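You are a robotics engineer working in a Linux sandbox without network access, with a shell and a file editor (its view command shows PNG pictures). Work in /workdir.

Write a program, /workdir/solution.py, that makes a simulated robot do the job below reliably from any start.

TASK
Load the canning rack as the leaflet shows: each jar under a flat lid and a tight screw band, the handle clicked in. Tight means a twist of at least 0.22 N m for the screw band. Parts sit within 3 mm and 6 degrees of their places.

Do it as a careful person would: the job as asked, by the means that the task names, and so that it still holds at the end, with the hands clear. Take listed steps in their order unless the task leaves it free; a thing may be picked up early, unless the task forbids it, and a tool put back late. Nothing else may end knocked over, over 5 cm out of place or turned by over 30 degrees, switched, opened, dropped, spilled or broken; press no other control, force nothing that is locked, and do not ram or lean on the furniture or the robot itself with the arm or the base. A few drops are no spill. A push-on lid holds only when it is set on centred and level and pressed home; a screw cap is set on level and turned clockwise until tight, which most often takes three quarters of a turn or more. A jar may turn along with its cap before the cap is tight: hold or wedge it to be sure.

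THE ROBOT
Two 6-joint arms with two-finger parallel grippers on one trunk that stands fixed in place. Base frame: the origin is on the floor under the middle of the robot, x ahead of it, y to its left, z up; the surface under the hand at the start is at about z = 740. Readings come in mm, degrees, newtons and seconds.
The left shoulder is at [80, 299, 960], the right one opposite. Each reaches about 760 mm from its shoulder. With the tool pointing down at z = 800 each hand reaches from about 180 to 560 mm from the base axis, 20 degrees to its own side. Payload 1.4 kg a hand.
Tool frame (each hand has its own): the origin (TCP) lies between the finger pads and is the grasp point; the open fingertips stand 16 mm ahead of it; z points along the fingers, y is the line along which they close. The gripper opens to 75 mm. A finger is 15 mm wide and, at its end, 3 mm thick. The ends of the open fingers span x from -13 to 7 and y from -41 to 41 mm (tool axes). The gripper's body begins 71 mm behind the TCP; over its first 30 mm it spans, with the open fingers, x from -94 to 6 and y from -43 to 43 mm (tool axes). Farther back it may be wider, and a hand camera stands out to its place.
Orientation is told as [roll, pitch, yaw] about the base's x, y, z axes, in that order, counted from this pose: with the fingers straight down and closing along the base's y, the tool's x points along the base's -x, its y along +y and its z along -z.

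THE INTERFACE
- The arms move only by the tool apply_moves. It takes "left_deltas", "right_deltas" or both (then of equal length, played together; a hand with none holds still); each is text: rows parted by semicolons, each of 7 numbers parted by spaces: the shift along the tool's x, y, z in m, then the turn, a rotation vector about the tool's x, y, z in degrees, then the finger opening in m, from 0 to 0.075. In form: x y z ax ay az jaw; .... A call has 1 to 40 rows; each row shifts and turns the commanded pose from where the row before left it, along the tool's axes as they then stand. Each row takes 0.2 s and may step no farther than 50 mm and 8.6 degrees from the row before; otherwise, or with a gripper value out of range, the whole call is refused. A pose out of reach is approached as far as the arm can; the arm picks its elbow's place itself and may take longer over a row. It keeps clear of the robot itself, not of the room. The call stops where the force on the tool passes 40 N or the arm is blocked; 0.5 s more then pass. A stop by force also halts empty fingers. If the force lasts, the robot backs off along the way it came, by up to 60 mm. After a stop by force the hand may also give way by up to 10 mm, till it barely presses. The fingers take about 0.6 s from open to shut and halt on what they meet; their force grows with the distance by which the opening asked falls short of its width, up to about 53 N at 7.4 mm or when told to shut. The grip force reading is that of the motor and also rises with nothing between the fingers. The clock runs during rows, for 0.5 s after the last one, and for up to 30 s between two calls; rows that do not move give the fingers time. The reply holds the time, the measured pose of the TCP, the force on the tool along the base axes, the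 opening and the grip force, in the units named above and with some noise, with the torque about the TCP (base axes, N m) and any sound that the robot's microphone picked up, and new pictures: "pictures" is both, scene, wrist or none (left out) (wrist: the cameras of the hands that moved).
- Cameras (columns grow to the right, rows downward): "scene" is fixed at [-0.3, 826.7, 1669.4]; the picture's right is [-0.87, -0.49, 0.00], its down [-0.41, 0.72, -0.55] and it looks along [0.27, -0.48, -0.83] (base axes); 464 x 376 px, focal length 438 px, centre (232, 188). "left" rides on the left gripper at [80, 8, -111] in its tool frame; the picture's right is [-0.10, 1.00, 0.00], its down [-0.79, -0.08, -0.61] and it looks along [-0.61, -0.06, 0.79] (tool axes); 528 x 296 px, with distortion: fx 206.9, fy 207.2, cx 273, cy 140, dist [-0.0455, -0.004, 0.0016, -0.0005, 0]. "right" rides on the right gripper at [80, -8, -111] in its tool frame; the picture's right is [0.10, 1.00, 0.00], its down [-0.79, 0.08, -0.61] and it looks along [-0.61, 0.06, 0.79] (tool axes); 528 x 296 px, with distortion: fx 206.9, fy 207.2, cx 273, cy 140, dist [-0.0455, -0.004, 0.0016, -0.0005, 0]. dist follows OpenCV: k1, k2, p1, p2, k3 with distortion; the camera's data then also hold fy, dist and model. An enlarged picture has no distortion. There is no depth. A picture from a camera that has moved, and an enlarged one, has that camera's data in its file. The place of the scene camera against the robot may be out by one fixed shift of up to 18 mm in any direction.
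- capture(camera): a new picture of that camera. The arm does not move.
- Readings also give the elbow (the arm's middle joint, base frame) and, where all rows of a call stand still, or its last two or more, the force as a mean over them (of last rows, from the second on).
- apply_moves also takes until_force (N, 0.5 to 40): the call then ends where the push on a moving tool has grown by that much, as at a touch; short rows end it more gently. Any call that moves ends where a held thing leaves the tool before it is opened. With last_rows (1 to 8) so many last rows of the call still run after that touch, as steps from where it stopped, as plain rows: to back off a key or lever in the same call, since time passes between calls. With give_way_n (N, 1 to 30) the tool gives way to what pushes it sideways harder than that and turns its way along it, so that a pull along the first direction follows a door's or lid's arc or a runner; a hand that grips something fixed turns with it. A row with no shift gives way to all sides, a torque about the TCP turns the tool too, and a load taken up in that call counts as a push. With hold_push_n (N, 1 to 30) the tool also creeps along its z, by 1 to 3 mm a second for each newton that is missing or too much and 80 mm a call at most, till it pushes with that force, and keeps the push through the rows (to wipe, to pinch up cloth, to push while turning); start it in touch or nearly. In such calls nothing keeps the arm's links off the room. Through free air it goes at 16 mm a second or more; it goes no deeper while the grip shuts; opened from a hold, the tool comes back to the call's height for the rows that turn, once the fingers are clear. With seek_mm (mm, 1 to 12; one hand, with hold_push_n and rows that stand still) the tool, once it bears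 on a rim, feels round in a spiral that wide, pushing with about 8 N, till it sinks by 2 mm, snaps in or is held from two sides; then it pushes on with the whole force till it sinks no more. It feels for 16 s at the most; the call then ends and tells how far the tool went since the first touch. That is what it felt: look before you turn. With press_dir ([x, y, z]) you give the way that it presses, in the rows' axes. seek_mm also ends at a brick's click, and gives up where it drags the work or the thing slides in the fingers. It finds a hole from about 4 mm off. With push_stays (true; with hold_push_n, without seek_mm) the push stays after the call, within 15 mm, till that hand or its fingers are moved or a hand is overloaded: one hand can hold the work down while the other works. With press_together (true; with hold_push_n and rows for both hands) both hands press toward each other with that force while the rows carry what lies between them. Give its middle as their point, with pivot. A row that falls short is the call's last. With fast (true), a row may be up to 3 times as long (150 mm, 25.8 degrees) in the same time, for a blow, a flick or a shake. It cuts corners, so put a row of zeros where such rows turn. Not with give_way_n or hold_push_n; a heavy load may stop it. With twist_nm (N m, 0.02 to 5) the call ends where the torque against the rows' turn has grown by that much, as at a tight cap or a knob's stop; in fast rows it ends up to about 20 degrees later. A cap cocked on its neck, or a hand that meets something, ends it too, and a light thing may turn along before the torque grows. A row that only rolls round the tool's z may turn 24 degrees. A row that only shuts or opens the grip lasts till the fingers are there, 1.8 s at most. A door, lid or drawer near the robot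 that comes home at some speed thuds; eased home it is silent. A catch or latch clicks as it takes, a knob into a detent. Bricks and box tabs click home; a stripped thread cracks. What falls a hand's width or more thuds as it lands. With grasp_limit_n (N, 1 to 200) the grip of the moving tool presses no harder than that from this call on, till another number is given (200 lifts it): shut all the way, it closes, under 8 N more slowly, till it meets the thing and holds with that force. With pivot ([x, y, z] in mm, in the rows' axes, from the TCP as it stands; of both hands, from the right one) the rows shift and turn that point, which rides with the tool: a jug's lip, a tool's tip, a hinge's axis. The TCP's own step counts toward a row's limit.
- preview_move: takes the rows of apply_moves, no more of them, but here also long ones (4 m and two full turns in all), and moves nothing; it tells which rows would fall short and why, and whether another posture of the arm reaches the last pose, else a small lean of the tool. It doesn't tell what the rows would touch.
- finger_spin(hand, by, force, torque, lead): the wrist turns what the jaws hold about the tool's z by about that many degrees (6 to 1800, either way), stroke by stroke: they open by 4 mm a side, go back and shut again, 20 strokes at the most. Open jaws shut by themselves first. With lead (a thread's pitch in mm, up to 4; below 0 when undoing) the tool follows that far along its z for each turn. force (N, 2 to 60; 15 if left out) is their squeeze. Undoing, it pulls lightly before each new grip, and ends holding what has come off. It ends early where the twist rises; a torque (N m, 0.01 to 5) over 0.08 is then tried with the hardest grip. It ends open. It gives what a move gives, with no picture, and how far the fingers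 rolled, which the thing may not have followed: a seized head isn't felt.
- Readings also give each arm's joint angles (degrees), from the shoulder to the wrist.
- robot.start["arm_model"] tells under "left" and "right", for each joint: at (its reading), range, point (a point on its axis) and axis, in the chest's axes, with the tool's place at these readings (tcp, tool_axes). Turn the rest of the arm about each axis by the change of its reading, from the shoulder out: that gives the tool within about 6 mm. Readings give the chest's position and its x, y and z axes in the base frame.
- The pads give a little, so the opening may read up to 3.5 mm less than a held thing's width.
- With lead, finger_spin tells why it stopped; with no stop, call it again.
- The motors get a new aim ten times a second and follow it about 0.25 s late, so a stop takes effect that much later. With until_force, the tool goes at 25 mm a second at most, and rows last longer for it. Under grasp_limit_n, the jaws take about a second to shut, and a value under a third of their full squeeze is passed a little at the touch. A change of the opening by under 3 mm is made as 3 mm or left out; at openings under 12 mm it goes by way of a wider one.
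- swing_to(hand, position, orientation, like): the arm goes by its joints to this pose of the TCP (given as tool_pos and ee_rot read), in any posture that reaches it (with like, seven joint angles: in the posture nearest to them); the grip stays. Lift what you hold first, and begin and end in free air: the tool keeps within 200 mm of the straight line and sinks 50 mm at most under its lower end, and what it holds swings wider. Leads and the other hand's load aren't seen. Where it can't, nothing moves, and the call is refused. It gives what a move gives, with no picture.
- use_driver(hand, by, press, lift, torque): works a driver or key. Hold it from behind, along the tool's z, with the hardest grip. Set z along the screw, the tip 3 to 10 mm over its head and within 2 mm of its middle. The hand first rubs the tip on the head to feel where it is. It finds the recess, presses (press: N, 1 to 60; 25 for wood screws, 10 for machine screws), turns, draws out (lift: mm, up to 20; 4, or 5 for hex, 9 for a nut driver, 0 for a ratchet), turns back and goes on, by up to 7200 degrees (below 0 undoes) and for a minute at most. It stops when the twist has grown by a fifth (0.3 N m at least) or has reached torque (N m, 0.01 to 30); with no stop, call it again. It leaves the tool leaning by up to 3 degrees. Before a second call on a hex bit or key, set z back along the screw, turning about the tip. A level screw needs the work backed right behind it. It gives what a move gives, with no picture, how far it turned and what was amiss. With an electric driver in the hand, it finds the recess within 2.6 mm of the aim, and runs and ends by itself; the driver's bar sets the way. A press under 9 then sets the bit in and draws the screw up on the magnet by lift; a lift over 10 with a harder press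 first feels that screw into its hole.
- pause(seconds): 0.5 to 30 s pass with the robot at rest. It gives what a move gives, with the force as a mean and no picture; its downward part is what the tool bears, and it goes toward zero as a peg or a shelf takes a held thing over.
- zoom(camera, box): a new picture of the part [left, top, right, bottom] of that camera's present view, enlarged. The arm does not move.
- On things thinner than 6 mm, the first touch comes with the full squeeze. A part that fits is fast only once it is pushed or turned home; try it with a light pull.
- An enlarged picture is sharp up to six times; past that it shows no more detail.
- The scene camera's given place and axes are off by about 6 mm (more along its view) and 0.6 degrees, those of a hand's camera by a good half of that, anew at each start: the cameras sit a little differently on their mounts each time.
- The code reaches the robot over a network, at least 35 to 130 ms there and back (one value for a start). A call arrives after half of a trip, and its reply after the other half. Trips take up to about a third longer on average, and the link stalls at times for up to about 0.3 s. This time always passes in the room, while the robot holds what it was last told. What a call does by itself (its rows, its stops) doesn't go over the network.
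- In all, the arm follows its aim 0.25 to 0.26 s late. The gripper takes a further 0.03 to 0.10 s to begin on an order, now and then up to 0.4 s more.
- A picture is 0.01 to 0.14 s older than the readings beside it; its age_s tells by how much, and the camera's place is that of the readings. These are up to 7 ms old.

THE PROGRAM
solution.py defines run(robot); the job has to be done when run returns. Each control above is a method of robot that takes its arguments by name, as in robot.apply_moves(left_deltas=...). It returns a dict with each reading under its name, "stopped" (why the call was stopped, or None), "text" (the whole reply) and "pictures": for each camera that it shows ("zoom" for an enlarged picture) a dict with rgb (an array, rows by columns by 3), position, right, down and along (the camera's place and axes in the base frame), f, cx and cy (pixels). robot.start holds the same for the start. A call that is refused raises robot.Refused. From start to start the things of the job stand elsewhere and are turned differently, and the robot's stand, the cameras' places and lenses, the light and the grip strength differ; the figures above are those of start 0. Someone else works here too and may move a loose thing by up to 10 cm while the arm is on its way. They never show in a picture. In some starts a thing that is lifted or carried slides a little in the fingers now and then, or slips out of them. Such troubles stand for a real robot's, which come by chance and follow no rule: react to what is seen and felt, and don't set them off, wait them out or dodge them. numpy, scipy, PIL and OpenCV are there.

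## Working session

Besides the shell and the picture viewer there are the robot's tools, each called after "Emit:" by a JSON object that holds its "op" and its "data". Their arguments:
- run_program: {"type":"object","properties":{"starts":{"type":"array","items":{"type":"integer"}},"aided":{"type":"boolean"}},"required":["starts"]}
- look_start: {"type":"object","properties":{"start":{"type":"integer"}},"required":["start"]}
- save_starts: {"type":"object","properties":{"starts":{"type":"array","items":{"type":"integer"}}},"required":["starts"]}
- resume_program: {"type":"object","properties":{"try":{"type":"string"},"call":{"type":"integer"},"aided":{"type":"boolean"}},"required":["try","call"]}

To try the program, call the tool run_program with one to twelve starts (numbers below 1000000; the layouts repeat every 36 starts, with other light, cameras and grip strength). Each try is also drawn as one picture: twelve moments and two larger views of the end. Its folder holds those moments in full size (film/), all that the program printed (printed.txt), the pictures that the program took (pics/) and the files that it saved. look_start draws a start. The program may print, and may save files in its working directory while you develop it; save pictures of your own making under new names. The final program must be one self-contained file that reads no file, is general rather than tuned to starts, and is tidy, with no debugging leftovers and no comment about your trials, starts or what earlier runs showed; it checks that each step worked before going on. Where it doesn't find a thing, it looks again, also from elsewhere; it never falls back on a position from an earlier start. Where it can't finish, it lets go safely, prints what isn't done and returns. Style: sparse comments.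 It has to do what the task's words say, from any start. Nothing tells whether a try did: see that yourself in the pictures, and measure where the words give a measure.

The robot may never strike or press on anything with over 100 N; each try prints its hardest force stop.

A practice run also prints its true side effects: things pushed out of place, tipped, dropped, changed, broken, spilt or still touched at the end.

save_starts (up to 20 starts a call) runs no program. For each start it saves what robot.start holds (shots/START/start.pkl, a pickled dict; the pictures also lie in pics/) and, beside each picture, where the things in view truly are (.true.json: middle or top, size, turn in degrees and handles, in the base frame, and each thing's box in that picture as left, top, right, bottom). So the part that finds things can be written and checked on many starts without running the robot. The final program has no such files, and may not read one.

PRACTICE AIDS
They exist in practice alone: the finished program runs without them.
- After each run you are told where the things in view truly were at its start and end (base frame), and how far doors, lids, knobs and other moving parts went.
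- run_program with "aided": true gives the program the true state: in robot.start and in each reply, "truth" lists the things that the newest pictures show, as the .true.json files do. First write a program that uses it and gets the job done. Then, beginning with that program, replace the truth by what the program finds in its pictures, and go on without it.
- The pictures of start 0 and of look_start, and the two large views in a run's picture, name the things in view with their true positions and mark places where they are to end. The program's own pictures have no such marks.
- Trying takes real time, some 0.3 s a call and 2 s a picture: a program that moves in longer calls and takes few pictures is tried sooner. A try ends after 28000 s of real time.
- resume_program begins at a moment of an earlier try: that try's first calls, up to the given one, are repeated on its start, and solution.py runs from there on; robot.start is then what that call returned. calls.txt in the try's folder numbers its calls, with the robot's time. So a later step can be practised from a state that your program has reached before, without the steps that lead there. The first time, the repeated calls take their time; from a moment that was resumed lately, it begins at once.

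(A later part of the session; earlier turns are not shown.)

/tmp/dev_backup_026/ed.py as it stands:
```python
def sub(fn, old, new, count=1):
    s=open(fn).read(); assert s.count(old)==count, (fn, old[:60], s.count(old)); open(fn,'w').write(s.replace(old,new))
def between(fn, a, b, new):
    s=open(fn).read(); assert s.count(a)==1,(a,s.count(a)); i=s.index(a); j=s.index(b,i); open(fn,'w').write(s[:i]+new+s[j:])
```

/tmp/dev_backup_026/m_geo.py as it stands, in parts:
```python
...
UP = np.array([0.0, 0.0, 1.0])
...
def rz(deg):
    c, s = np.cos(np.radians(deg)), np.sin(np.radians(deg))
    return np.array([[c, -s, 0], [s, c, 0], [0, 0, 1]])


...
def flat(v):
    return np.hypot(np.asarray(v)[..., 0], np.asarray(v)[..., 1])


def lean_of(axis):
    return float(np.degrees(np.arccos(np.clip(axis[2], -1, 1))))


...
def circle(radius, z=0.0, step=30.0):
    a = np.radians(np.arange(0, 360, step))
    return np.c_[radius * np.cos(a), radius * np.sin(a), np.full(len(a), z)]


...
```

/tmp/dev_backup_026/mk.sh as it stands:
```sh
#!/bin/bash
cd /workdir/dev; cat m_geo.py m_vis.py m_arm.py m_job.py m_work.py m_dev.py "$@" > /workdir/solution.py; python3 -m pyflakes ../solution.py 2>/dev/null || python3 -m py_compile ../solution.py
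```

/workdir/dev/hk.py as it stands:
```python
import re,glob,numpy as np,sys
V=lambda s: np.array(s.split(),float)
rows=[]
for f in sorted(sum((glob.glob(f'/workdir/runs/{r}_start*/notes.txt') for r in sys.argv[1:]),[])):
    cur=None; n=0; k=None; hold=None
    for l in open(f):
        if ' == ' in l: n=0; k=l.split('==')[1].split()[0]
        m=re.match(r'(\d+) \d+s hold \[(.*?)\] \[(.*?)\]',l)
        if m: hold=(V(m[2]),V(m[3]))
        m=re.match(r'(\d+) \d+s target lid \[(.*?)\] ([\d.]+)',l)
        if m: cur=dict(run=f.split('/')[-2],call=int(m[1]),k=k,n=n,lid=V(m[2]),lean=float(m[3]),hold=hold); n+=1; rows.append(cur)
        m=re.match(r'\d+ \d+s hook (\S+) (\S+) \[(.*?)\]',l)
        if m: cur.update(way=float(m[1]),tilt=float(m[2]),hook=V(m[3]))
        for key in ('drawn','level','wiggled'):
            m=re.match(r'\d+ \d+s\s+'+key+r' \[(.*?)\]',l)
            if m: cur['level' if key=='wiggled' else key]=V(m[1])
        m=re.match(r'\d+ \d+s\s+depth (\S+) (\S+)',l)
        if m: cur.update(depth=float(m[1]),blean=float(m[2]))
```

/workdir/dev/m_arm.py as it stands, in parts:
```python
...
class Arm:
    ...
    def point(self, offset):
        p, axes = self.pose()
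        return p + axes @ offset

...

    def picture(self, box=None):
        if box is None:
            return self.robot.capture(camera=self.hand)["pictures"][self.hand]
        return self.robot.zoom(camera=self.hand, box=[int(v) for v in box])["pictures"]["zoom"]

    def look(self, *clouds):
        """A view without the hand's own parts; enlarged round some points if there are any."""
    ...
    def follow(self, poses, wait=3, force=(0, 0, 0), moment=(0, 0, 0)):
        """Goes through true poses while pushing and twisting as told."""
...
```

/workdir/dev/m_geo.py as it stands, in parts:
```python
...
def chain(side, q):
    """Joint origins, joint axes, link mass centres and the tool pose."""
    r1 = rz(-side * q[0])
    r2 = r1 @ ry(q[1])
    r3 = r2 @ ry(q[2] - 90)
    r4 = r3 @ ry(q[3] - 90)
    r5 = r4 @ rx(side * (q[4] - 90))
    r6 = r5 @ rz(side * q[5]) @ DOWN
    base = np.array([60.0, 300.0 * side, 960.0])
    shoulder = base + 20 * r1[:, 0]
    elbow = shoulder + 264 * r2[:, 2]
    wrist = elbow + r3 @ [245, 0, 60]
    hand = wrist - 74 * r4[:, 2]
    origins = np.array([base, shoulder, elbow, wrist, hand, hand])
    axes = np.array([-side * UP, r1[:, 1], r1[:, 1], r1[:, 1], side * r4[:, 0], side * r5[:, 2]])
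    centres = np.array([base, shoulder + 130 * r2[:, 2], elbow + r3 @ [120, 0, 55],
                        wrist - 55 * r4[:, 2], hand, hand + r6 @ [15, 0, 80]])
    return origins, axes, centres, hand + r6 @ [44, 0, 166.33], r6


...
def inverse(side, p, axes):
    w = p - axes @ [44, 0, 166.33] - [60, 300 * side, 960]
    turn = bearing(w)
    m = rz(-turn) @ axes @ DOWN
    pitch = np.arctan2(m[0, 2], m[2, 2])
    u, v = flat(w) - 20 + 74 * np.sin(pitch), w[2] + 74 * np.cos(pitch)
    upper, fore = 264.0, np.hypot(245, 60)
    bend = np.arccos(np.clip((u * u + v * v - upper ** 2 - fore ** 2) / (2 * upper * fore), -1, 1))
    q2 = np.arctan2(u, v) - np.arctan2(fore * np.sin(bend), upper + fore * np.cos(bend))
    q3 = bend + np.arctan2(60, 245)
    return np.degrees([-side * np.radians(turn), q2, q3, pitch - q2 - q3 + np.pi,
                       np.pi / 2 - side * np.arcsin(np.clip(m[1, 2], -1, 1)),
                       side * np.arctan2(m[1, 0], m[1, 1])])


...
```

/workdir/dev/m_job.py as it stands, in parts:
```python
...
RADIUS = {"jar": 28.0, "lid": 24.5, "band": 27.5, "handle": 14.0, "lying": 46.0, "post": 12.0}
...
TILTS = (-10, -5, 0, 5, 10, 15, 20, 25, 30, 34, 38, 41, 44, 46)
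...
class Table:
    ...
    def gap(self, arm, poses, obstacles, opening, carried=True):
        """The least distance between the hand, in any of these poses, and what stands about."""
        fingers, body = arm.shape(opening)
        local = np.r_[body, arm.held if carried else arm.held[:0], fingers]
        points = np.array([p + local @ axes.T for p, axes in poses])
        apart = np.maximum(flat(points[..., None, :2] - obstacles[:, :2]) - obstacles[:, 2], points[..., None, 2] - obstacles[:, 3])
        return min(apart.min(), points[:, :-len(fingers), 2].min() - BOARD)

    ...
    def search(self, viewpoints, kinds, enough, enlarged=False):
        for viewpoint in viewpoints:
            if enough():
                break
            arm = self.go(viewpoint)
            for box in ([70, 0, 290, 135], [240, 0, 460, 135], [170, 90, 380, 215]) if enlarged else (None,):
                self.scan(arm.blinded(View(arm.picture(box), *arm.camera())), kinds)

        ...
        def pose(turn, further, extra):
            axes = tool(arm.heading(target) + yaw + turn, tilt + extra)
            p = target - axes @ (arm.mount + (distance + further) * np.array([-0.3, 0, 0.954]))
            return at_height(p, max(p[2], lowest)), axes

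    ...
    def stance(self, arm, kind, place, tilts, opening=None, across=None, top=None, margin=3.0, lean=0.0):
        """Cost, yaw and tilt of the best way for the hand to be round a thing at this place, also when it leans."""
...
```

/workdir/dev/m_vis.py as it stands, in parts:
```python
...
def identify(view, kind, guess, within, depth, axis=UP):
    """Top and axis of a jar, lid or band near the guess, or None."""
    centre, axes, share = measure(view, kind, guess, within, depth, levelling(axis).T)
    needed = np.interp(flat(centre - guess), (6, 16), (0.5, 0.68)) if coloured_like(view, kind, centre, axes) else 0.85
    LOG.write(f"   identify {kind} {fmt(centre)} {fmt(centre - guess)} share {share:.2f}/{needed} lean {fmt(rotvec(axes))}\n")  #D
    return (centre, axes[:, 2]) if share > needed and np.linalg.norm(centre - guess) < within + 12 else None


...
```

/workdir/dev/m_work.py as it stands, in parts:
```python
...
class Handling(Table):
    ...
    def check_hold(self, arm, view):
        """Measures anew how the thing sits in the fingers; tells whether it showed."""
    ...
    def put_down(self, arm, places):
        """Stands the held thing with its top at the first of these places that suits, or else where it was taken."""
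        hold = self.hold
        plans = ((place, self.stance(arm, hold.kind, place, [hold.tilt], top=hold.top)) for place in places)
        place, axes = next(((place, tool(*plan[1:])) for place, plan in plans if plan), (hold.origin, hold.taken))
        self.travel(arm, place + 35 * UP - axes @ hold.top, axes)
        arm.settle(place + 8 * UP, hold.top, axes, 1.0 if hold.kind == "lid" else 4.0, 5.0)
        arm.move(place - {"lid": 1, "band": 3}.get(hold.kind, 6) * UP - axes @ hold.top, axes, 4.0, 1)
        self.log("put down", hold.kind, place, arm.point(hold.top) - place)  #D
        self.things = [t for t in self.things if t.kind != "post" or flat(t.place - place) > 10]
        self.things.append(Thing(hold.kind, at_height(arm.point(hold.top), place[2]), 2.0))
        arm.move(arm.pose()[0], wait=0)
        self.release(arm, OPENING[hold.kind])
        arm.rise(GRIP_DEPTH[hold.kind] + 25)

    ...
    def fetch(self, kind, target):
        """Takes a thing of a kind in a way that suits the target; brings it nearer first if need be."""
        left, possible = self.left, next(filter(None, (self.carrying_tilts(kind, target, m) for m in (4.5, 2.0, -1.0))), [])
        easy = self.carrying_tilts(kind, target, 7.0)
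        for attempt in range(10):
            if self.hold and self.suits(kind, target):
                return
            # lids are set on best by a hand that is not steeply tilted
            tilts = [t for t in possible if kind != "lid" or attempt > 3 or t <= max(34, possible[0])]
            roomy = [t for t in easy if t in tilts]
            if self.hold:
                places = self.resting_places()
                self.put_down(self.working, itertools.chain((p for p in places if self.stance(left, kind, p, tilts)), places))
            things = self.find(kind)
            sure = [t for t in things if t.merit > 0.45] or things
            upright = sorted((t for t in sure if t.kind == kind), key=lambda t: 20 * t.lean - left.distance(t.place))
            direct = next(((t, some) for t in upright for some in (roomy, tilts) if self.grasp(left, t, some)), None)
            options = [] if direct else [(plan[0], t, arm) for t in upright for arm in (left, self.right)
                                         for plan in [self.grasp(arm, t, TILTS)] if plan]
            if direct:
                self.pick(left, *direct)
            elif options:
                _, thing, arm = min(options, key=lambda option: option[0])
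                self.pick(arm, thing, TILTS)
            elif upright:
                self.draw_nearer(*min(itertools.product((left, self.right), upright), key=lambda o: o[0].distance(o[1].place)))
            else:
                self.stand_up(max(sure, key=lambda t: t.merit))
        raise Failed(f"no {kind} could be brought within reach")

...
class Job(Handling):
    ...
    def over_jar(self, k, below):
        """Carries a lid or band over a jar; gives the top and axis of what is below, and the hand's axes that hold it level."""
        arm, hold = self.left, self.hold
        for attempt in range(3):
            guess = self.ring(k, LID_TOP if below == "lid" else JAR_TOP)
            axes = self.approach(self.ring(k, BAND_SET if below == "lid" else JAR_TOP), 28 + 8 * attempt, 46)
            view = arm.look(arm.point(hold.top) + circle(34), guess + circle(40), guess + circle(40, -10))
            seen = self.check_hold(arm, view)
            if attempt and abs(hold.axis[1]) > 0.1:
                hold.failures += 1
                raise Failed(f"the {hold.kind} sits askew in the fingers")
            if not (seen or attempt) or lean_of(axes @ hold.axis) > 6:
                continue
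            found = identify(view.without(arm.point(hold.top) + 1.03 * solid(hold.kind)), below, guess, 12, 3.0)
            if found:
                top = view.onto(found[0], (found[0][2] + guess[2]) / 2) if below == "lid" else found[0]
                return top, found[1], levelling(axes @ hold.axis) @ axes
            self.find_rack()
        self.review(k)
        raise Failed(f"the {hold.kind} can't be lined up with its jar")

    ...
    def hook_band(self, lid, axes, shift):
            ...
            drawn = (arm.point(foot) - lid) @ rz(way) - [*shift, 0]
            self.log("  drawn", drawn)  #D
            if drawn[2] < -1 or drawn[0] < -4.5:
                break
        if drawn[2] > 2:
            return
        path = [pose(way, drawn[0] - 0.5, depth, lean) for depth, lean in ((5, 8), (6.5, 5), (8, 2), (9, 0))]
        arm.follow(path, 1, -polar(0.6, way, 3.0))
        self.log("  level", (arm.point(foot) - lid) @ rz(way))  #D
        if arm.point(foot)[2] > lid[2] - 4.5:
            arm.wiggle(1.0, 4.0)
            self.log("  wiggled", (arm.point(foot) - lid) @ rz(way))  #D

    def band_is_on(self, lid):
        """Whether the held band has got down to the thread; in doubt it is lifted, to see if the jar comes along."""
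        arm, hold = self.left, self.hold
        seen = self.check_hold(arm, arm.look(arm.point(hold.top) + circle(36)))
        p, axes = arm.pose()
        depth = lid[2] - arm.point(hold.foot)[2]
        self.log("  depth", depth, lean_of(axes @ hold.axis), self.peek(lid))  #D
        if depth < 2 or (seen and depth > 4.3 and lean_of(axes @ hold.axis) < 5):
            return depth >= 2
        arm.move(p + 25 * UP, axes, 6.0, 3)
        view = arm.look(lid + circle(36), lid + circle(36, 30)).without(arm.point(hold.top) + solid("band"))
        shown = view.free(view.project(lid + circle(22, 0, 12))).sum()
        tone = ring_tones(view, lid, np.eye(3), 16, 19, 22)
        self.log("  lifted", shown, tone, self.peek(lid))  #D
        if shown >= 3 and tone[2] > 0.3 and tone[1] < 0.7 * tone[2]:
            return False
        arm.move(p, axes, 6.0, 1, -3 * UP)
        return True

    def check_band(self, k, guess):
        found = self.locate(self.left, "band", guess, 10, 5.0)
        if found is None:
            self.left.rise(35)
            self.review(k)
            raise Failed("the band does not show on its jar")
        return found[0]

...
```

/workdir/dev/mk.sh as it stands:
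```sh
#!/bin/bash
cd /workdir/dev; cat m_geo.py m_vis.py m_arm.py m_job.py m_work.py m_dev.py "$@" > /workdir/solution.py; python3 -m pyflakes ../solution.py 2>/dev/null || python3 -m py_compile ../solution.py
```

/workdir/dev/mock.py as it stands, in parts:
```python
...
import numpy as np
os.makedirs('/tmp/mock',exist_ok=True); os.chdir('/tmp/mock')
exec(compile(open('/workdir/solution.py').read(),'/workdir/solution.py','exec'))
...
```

View /workdir/runs/038_start64/film.png

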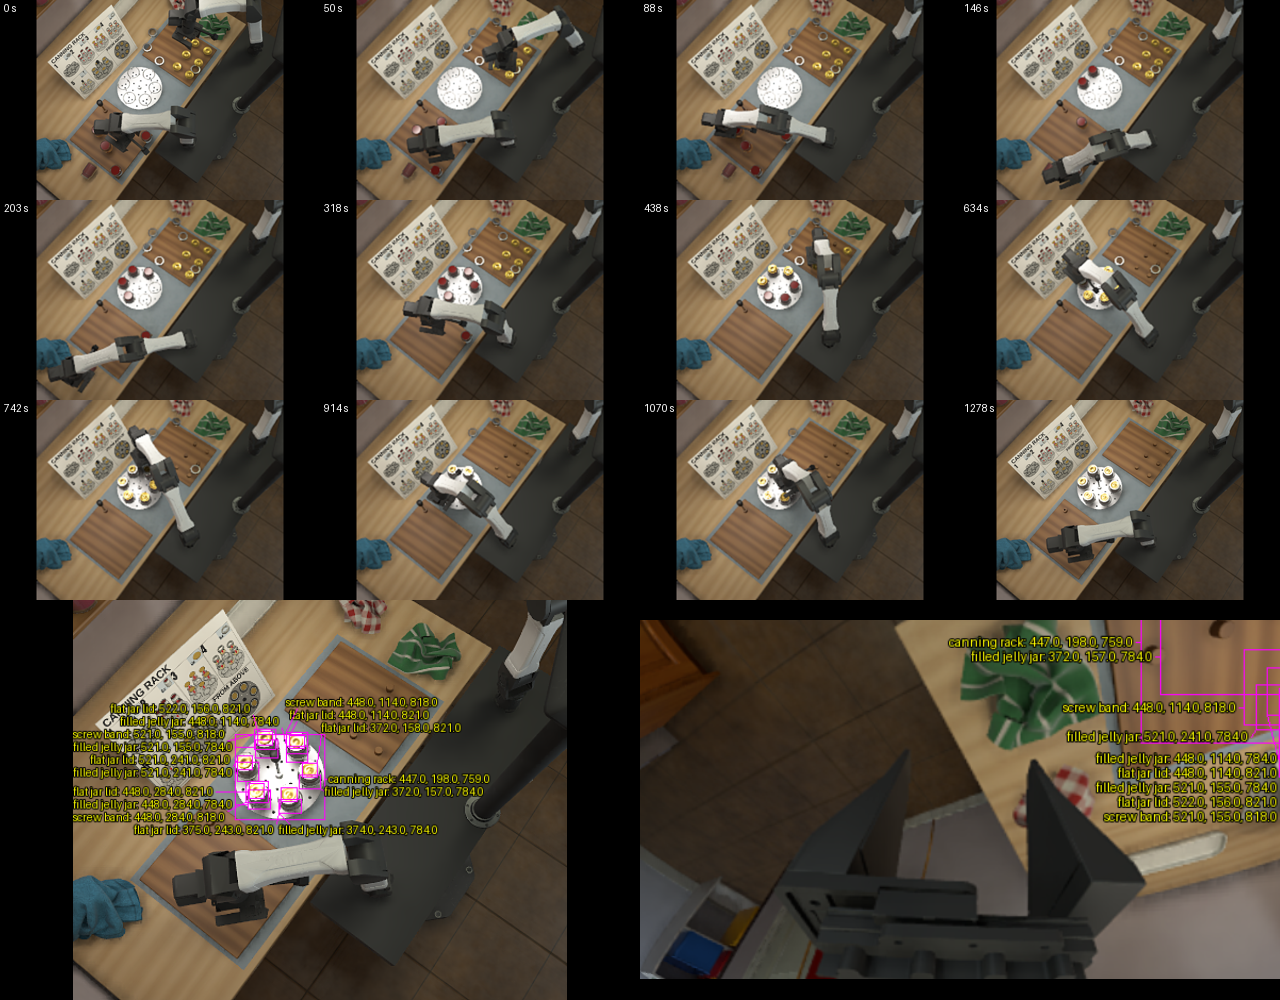

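```bash
cd /workdir/dev; python3 - <<'E'
import sys; sys.argv=['x','032','033','034','035','038']
exec(open('hk.py').read())
R=[r for r in rows if 'depth' in r and 'hook' in r]
print(len(R))
for r in R:
    hi=r['depth']-26*np.sin(np.radians(r['blean']))
    if r['depth']>0 and hi<2.9: print(r['run'],r['call'],'tilt',r['tilt'],'level',r.get('level'),'depth',r['depth'],r['blean'],'high side',round(hi,1))
F=[r for r in R if r['run'].startswith('038')]
print('038 first tries',np.mean([r['depth']>2 for r in F if r['n']==0]), 'hook x',np.percentile([r['hook'][0] for r in F],[0,25,50,75,100]),'level x',np.percentile([r['level'][0] for r in F if 'level' in r],[0,25,50,75,100]))
print([ (r['run'],r['call'],r['tilt'],r['hook'],r['drawn']) for r in F if r['depth']<=2])
print(sorted(round(r['tilt']) for r in R)[-25:])
E
grep -B8 -m2 -A1 " depth -" ../runs/038_start105/notes.txt | grep -v travel | cut -c1-110;grep -B8 -A1 " depth -" ../runs/038_start64/notes.txt | grep -v travel | cut -c1-110
```

```text
236
034_start52 732 tilt 14.89 level None depth 1.41 8.84 high side -2.6
034_start54 393 tilt 37.81 level [-10.   -0.7  -5.2] depth 5.13 5.29 high side 2.7
034_start65 529 tilt 9.56 level [-11.   -1.   -4.3] depth 4.07 6.12 high side 1.3
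035_start101 604 tilt 10.73 level [-5.   0.4 -2.4] depth 3.67 2.3 high side 2.6
035_start101 671 tilt 1.35 level [-2.6 -0.4  1.1] depth 0.11 0.04 high side 0.1
035_start101 857 tilt 3.98 level None depth 0.07 7.9 high side -3.5
035_start102 600 tilt 33.75 level [-5.4  0.8 -4.3] depth 4.31 3.9 high side 2.5
035_start88 448 tilt 33.62 level [-8.2 -1.3 -4.6] depth 4.64 7.51 high side 1.2
035_start88 503 tilt 29.97 level [-6.3 -2.2 -4.6] depth 4.55 3.74 high side 2.9
038_start105 435 tilt 9.74 level [-6.1 -0.1 -4.9] depth 4.8 4.29 high side 2.9
038_start43 479 tilt 29.63 level [-7.1  1.6 -4.7] depth 4.54 3.97 high side 2.7
038_start43 639 tilt 10.5 level [-8.5  1.2 -4.9] depth 4.86 5.63 high side 2.3
038_start50 332 tilt 29.81 level [-7.   0.9 -5.4] depth 5.11 5.05 high side 2.8
038_start64 590 tilt 9.81 level [-4.3  0.1 -4.6] depth 4.61 4.14 high side 2.7
038 first tries 0.9375 hook x [-2.2 -1.1 -0.7 -0.3  3.4] level x [-12.2   -6.6   -5.25  -3.9    0.7 ]
[('038_start105', 636, 45.74, array([ 2.4, -2.8,  3.9]), array([-0.9, -3.7,  3.7])), ('038_start105', 854, 45.65, array([ 3.4, -0.8,  4.2]), array([-0.1, -2.7,  3.3])), ('038_start37', 357, 64.67, array([1. , 0.4, 3.5]), array([-4.2,  0.7,  1.5])), ('038_start64', 579, 9.8, array([ 0.6,  0.3, -2. ]), array([-4.2, -0.4, -1.7]))]
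[45, 46, 46, 46, 46, 46, 46, 46, 46, 46, 46, 46, 46, 46, 46, 46, 46, 46, 46, 47, 47, 64, 64, 65, 65]
636 914s hold [-3.2 0.0 8.7] [-3.8 -0.3 9.9] 0.91 [-0.56 -0.26 0.00]
   identify lid [386.8 354.0 823.2] [-2.1 1.2 0.5] share 0.98/0.5 lean [-0.41 0.19 0.00]
636 914s target lid [-1.9 1.5 0.2] 0.45 None
642 922s hook 0.00 45.74 [2.4 -2.8 3.9] 129.92
643 923s   drawn [1.5 -3.4 3.9]
644 925s   drawn [0.4 -3.8 3.9]
645 926s   drawn [-0.9 -3.7 3.7]
646 926s hold [-3.0 -0.2 8.8] [-3.4 -0.3 9.2] 1.01 [-6.5 3.8 0.0]
646 926s   depth -3.72 7.55 
--
854 1216s hold [-0.8 -0.0 8.5] [-3.1 -0.2 10.4] 0.99 [-0.02 -0.35 0.00]
   identify lid [348.9 275.6 822.8] [-1.0 -1.6 0.1] share 0.97/0.5 lean [-0.73 -0.15 0.00]
854 1216s target lid [-0.9 -1.5 0.1] 0.74 None
857 1220s hook 0.00 45.65 [3.4 -0.8 4.2] 131.86
858 1221s   drawn [1.5 -2.2 3.7]
859 1223s   drawn [0.4 -2.3 3.8]
860 1224s   drawn [-0.1 -2.7 3.3]
861 1224s hold [-1.5 -0.1 8.1] [-2.8 -0.2 9.7] 0.98 [-7.0 4.0 0.0]
861 1224s   depth -3.37 8.06 
579 843s hold [-0.0 0.0 6.5] [0.5 -0.1 4.6] 0.82 [0.20 -0.07 0.00]
   identify lid [452.0 283.3 823.0] [2.2 1.4 -0.1] share 0.96/0.5 lean [0.07 0.83 0.00]
579 843s target lid [2.2 1.4 -0.0] 0.83 None
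583 849s hook 0.00 9.80 [0.6 0.3 -2.0] 73.68
584 850s   drawn [-4.2 -0.4 -1.7]
585 852s   level [-5.2 -0.4 0.4]
586 854s   wiggled [-5.2 0.4 0.2]
587 854s hold [0.0 -0.1 5.4] [-0.0 -0.1 5.3] 0.96 [-0.15 -0.65 0.00]
587 854s   depth -0.34 0.66 
```

```bash
cd /workdir/dev; cat > e39.py <<'E'
from ed import *
W='m_work.py'
sub('m_vis.py','''    return (centre, axes[:, 2]) if share > needed and np.linalg.norm(centre - guess) < within + 12 else None
''','''    # seen edge on, a circle fits any straight edge
    facing = (view.p - centre) @ axes[:, 2] > 0.2 * np.linalg.norm(view.p - centre)
    return (centre, axes[:, 2]) if facing and share > needed and np.linalg.norm(centre - guess) < within + 12 else None
''')
sub(W,'sure = [t for t in things if t.merit > 0.45] or things','sure = [t for t in things if t.merit > 0.45] or [max(things, key=lambda t: t.merit)]')
sub(W,'for attempt in range(10):','for attempt in range(12):')
sub('m_arm.py','''    def picture(self, box=None):''','''    def wrist(self, poses):
        """For each pose, points under the wrist's motor, which stands out away from the arm's base."""
        hubs = np.array([p - axes @ WRIST_TO_TOOL for p, axes in poses])
        aside = np.cross(UP, hubs - self.base) / flat(hubs - self.base)[:, None]
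        ahead = np.cross([axes[:, 2] for _, axes in poses], aside)
        ahead /= np.linalg.norm(ahead, axis=1, keepdims=True)
        return np.stack([hubs + a * ahead + b * aside - 45 * UP for a in (20, 50, 80) for b in (-22, 0, 22)], 1)

    def picture(self, box=None):''')
sub('m_geo.py','hand + r6 @ [44, 0, 166.33], r6','hand + r6 @ WRIST_TO_TOOL, r6')
sub('m_geo.py','w = p - axes @ [44, 0, 166.33] -','w = p - axes @ WRIST_TO_TOOL -')
sub('m_geo.py','Q_LOW =','WRIST_TO_TOOL = np.array([44.0, 0.0, 166.33])\nQ_LOW =')
sub('m_job.py','''        points = np.array([p + local @ axes.T for p, axes in poses])
        apart''','''        points = np.concatenate([arm.wrist(poses), [p + local @ axes.T for p, axes in poses]], 1)
        apart''')
sub(W,'''        self.log("  level", (arm.point(foot) - lid) @ rz(way))  #D
''','''        self.log("  level", (arm.point(foot) - lid) @ rz(way))  #D
        if flat(arm.point(foot) - lid) > 4.5:
            # the jar has been tipped back
            arm.follow([pose(way, along - shift[0], 9, 0) for along in (-3, -1)], 2, -3 * UP)
            self.log("  righted", (arm.point(foot) - lid) @ rz(way))  #D
''')
between(W,'''        """Whether the held band has got down to the thread; in doubt''','''    def check_band(''','''        """Whether the held band has got down past the lid's top all round."""
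        arm, hold = self.left, self.hold
        self.check_hold(arm, arm.look(arm.point(hold.top) + circle(36)))
        depth, axis = lid[2] - arm.point(hold.foot)[2], arm.pose()[1] @ hold.axis
        self.log("  depth", depth, lean_of(axis), self.peek(lid))  #D
        return depth > max(2, 0.5 + RADIUS["lid"] * flat(axis))

''')
sub(W,'''            if attempt and abs(hold.axis[1]) > 0.1:
                hold.failures += 1
''','''            if attempt and (abs(hold.axis[1]) > 0.1 or hold.tilt > TILTS[-1] + 5):
                hold.failures += 2
''')
E
python3 e39.py && ./mk.sh && (python3 mock.py 1 4 10 16 2>&1 | tail -12 & cp mock.py /tmp/mock2.py; sed -i 's|/tmp/mock|/tmp/mockb|g' /tmp/mock2.py; python3 /tmp/mock2.py 18 28 35 29 | tail; wait); sed -n '/def over_jar/,/def load_lid/p' m_work.py
```

```text
18 clock 1085 calls 592 cpu 15 in rack [6, 6, 6, 1] elbow [ 10.  10. 141. -19.  90.   0. 467.   1.] 42.0
28 clock 972 calls 500 cpu 16 in rack [6, 6, 6, 1] elbow [-27.   1. 145.  24.  90.  -0. 110.   1.] 42.0
35 clock 1139 calls 625 cpu 16 in rack [6, 6, 6, 1] elbow [ -2.  24. 140. -20. 136.  46. 105.   1.] 33.0
29 clock 906 calls 459 cpu 12 in rack [6, 6, 6, 1] elbow [ 20.  -3. 145.  40.  95. -73. 422.   1.] 43.0
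1 clock 960 calls 487 cpu 16 in rack [6, 6, 6, 1] elbow [ 44.  29. 129. -17.  90.  -0. 415.  -1.] 42.0
4 clock 986 calls 503 cpu 17 in rack [6, 6, 6, 1] elbow [ 38.  24. 138. -21.  90.  -0. 431.  -1.] 42.0
10 clock 966 calls 492 cpu 17 in rack [6, 6, 6, 1] elbow [-24.   7. 138.  24.  90.  -0.  98.   1.] 42.0
16 clock 1052 calls 553 cpu 17 in rack [6, 6, 6, 1] elbow [ 34.  30. 136. -33.  90.  -0. 477.  -1.] 41.0
    def over_jar(self, k, below):
        """Carries a lid or band over a jar; gives the top and axis of what is below, and the hand's axes that hold it level."""
        arm, hold = self.left, self.hold
        for attempt in range(3):
            guess = self.ring(k, LID_TOP if below == "lid" else JAR_TOP)
            axes = self.approach(self.ring(k, BAND_SET if below == "lid" else JAR_TOP), 28 + 8 * attempt, 46)
            view = arm.look(arm.point(hold.top) + circle(34), guess + circle(40), guess + circle(40, -10))
            seen = self.check_hold(arm, view)
            if attempt and (abs(hold.axis[1]) > 0.1 or hold.tilt > TILTS[-1] + 5):
                hold.failures += 2
                raise Failed(f"the {hold.kind} sits askew in the fingers")
            if not (seen or attempt) or lean_of(axes @ hold.axis) > 6:
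                continue
            found = identify(view.without(arm.point(hold.top) + 1.03 * solid(hold.kind)), below, guess, 12, 3.0)
            if found:
                top = view.onto(found[0], (found[0][2] + guess[2]) / 2) if below == "lid" else found[0]
                return top, found[1], levelling(axes @ hold.axis) @ axes
            self.find_rack()
        self.review(k)
        raise Failed(f"the {hold.kind} can't be lined up with its jar")

    def load_lid(self, k):
```

```bash
cd /workdir/dev; python3 - <<'E'
from ed import *
sub('m_vis.py','''    # seen edge on, a circle fits any straight edge
    facing = (view.p - centre) @ axes[:, 2] > 0.2 * np.linalg.norm(view.p - centre)
''','''    # turned edge on, a circle fits any straight edge
    facing = lean_of(axes[:, 2]) < 10 or (view.p - centre) @ axes[:, 2] > 0.2 * np.linalg.norm(view.p - centre)
''')
sub('m_work.py','''        plans = ((place, self.stance(arm, hold.kind, place, [hold.tilt], top=hold.top)) for place in places)
''','''        tilt = min(hold.tilt, TILTS[-1]) if hold.kind == "band" else hold.tilt
        plans = ((place, self.stance(arm, hold.kind, place, [tilt], top=hold.top)) for place in places)
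''')
E
./mk.sh; grep -h "identify band" ../runs/03[458]_start*/notes.txt | python3 -c "
import sys,re,numpy as np
for l in sys.stdin:
    m=re.search(r'\[(.*?)\] \[(.*?)\] share ([\d.]+)/([\d.]+) lean \[(.*?)\]',l)
    c=np.array(m[1].split(),float); le=np.array(m[5].split(),float)
    if float(m[3])>float(m[4]) and c[2]>800 and np.hypot(*le[:2])>5: print(l.strip()[:110])
" | head -20; cat d_h.py; ls d_*.py
```

```text
identify band [526.8 297.8 828.2] [-9.7 14.6 -0.4] share 0.80/0.68 lean [-8.6 -9.5 1.3]
identify band [526.3 298.0 829.2] [-9.9 15.1 0.5] share 0.82/0.68 lean [-7.1 -9.2 -1.5]
identify band [526.4 297.8 828.9] [-9.8 14.9 0.0] share 0.79/0.68 lean [-6.6 -9.4 -1.5]
identify band [526.6 298.0 829.4] [-9.8 15.1 0.8] share 0.80/0.68 lean [-6.7 -9.2 -1.5]
identify band [526.4 297.8 829.0] [-9.5 14.4 0.2] share 0.80/0.68 lean [-7.8 -8.9 -0.3]
identify band [526.6 297.9 829.2] [-9.9 14.7 0.4] share 0.79/0.68 lean [-6.7 -9.5 -1.5]
identify band [526.6 297.8 829.3] [-10.0 14.7 0.4] share 0.80/0.68 lean [-6.1 -9.5 -1.4]
identify band [526.9 297.7 828.1] [-9.4 14.8 -0.6] share 0.79/0.68 lean [-8.7 -9.2 1.3]
def run(robot):
    job = begin(robot); arm = job.left
    job.left.resync(); job.right.resync(); job.calibrate_left()
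    job.search(JAR_VIEWS[:4], ("jar", "handle"), lambda: False)
    job.fetch("handle", job.socket() + 170 * UP)
    def tr():
        arm.picture()
        return [(t['name'][:8], t['centre'], t['yaw'], t['tilt']) for t in arm.robot.truth if 'handle' in t['name'] or 'rack' in t['name']]
    hold, tip, level = job.hold, job.hold.foot, None
    yaw = job.placing("handle", job.socket() + 170 * UP, hold.tilt, hold.top)[0]
    hole, axes = job.find_socket(yaw), tool(yaw, hold.tilt)
    job.travel(arm, hole + 28 * UP - axes @ tip, axes)
    def rod():
        view = arm.look(arm.point(tip) + circle(18, -8), arm.point(tip) + circle(18, 98))
        seen, share = measure_rod(view, arm.point(tip), arm.pose()[1] @ hold.axis)
        job.log("rod", hold.tilt, (seen - arm.point(tip)) @ rz(yaw), share)
        return (seen - arm.point(tip)) @ rz(yaw)
    s = rod(); job.log(tr())
    for k in range(12):
        spot = hole + rz(yaw) @ [(0, -2, 2)[k % 3], (6 - s[1]) if k % 2 else (-6 - s[1]), 0] + (level or 0) * UP
        off = arm.land(spot, tip, axes, 5.0 if level else 10.0, 0.5, 2.5) + spot - hole
        a = tr()
        arm.wiggle(1.5, 7.0)
        job.log("land", off @ rz(yaw), (arm.point(tip) - hole) @ rz(yaw), rotvec(arm.pose()[1] @ axes.T) @ rz(yaw), a[-1], tr())
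        level = level or off[2]
        if k % 3 == 2: rod()
    arm.rise(40)
    guarded(job, job.load_handle); job.log(tr())
d_h.py
d_prev.py
```

```bash
cd /workdir/dev; mkdir -p old/s039 && cp m_*.py old/s039/; ./mk.sh; python3 mock.py 0
```

```text
0 clock 884 calls 448 cpu 12 in rack [6, 6, 6, 1] elbow [-12.  13. 139.  -8.  90.  -0.  54.   1.] 43.0
```

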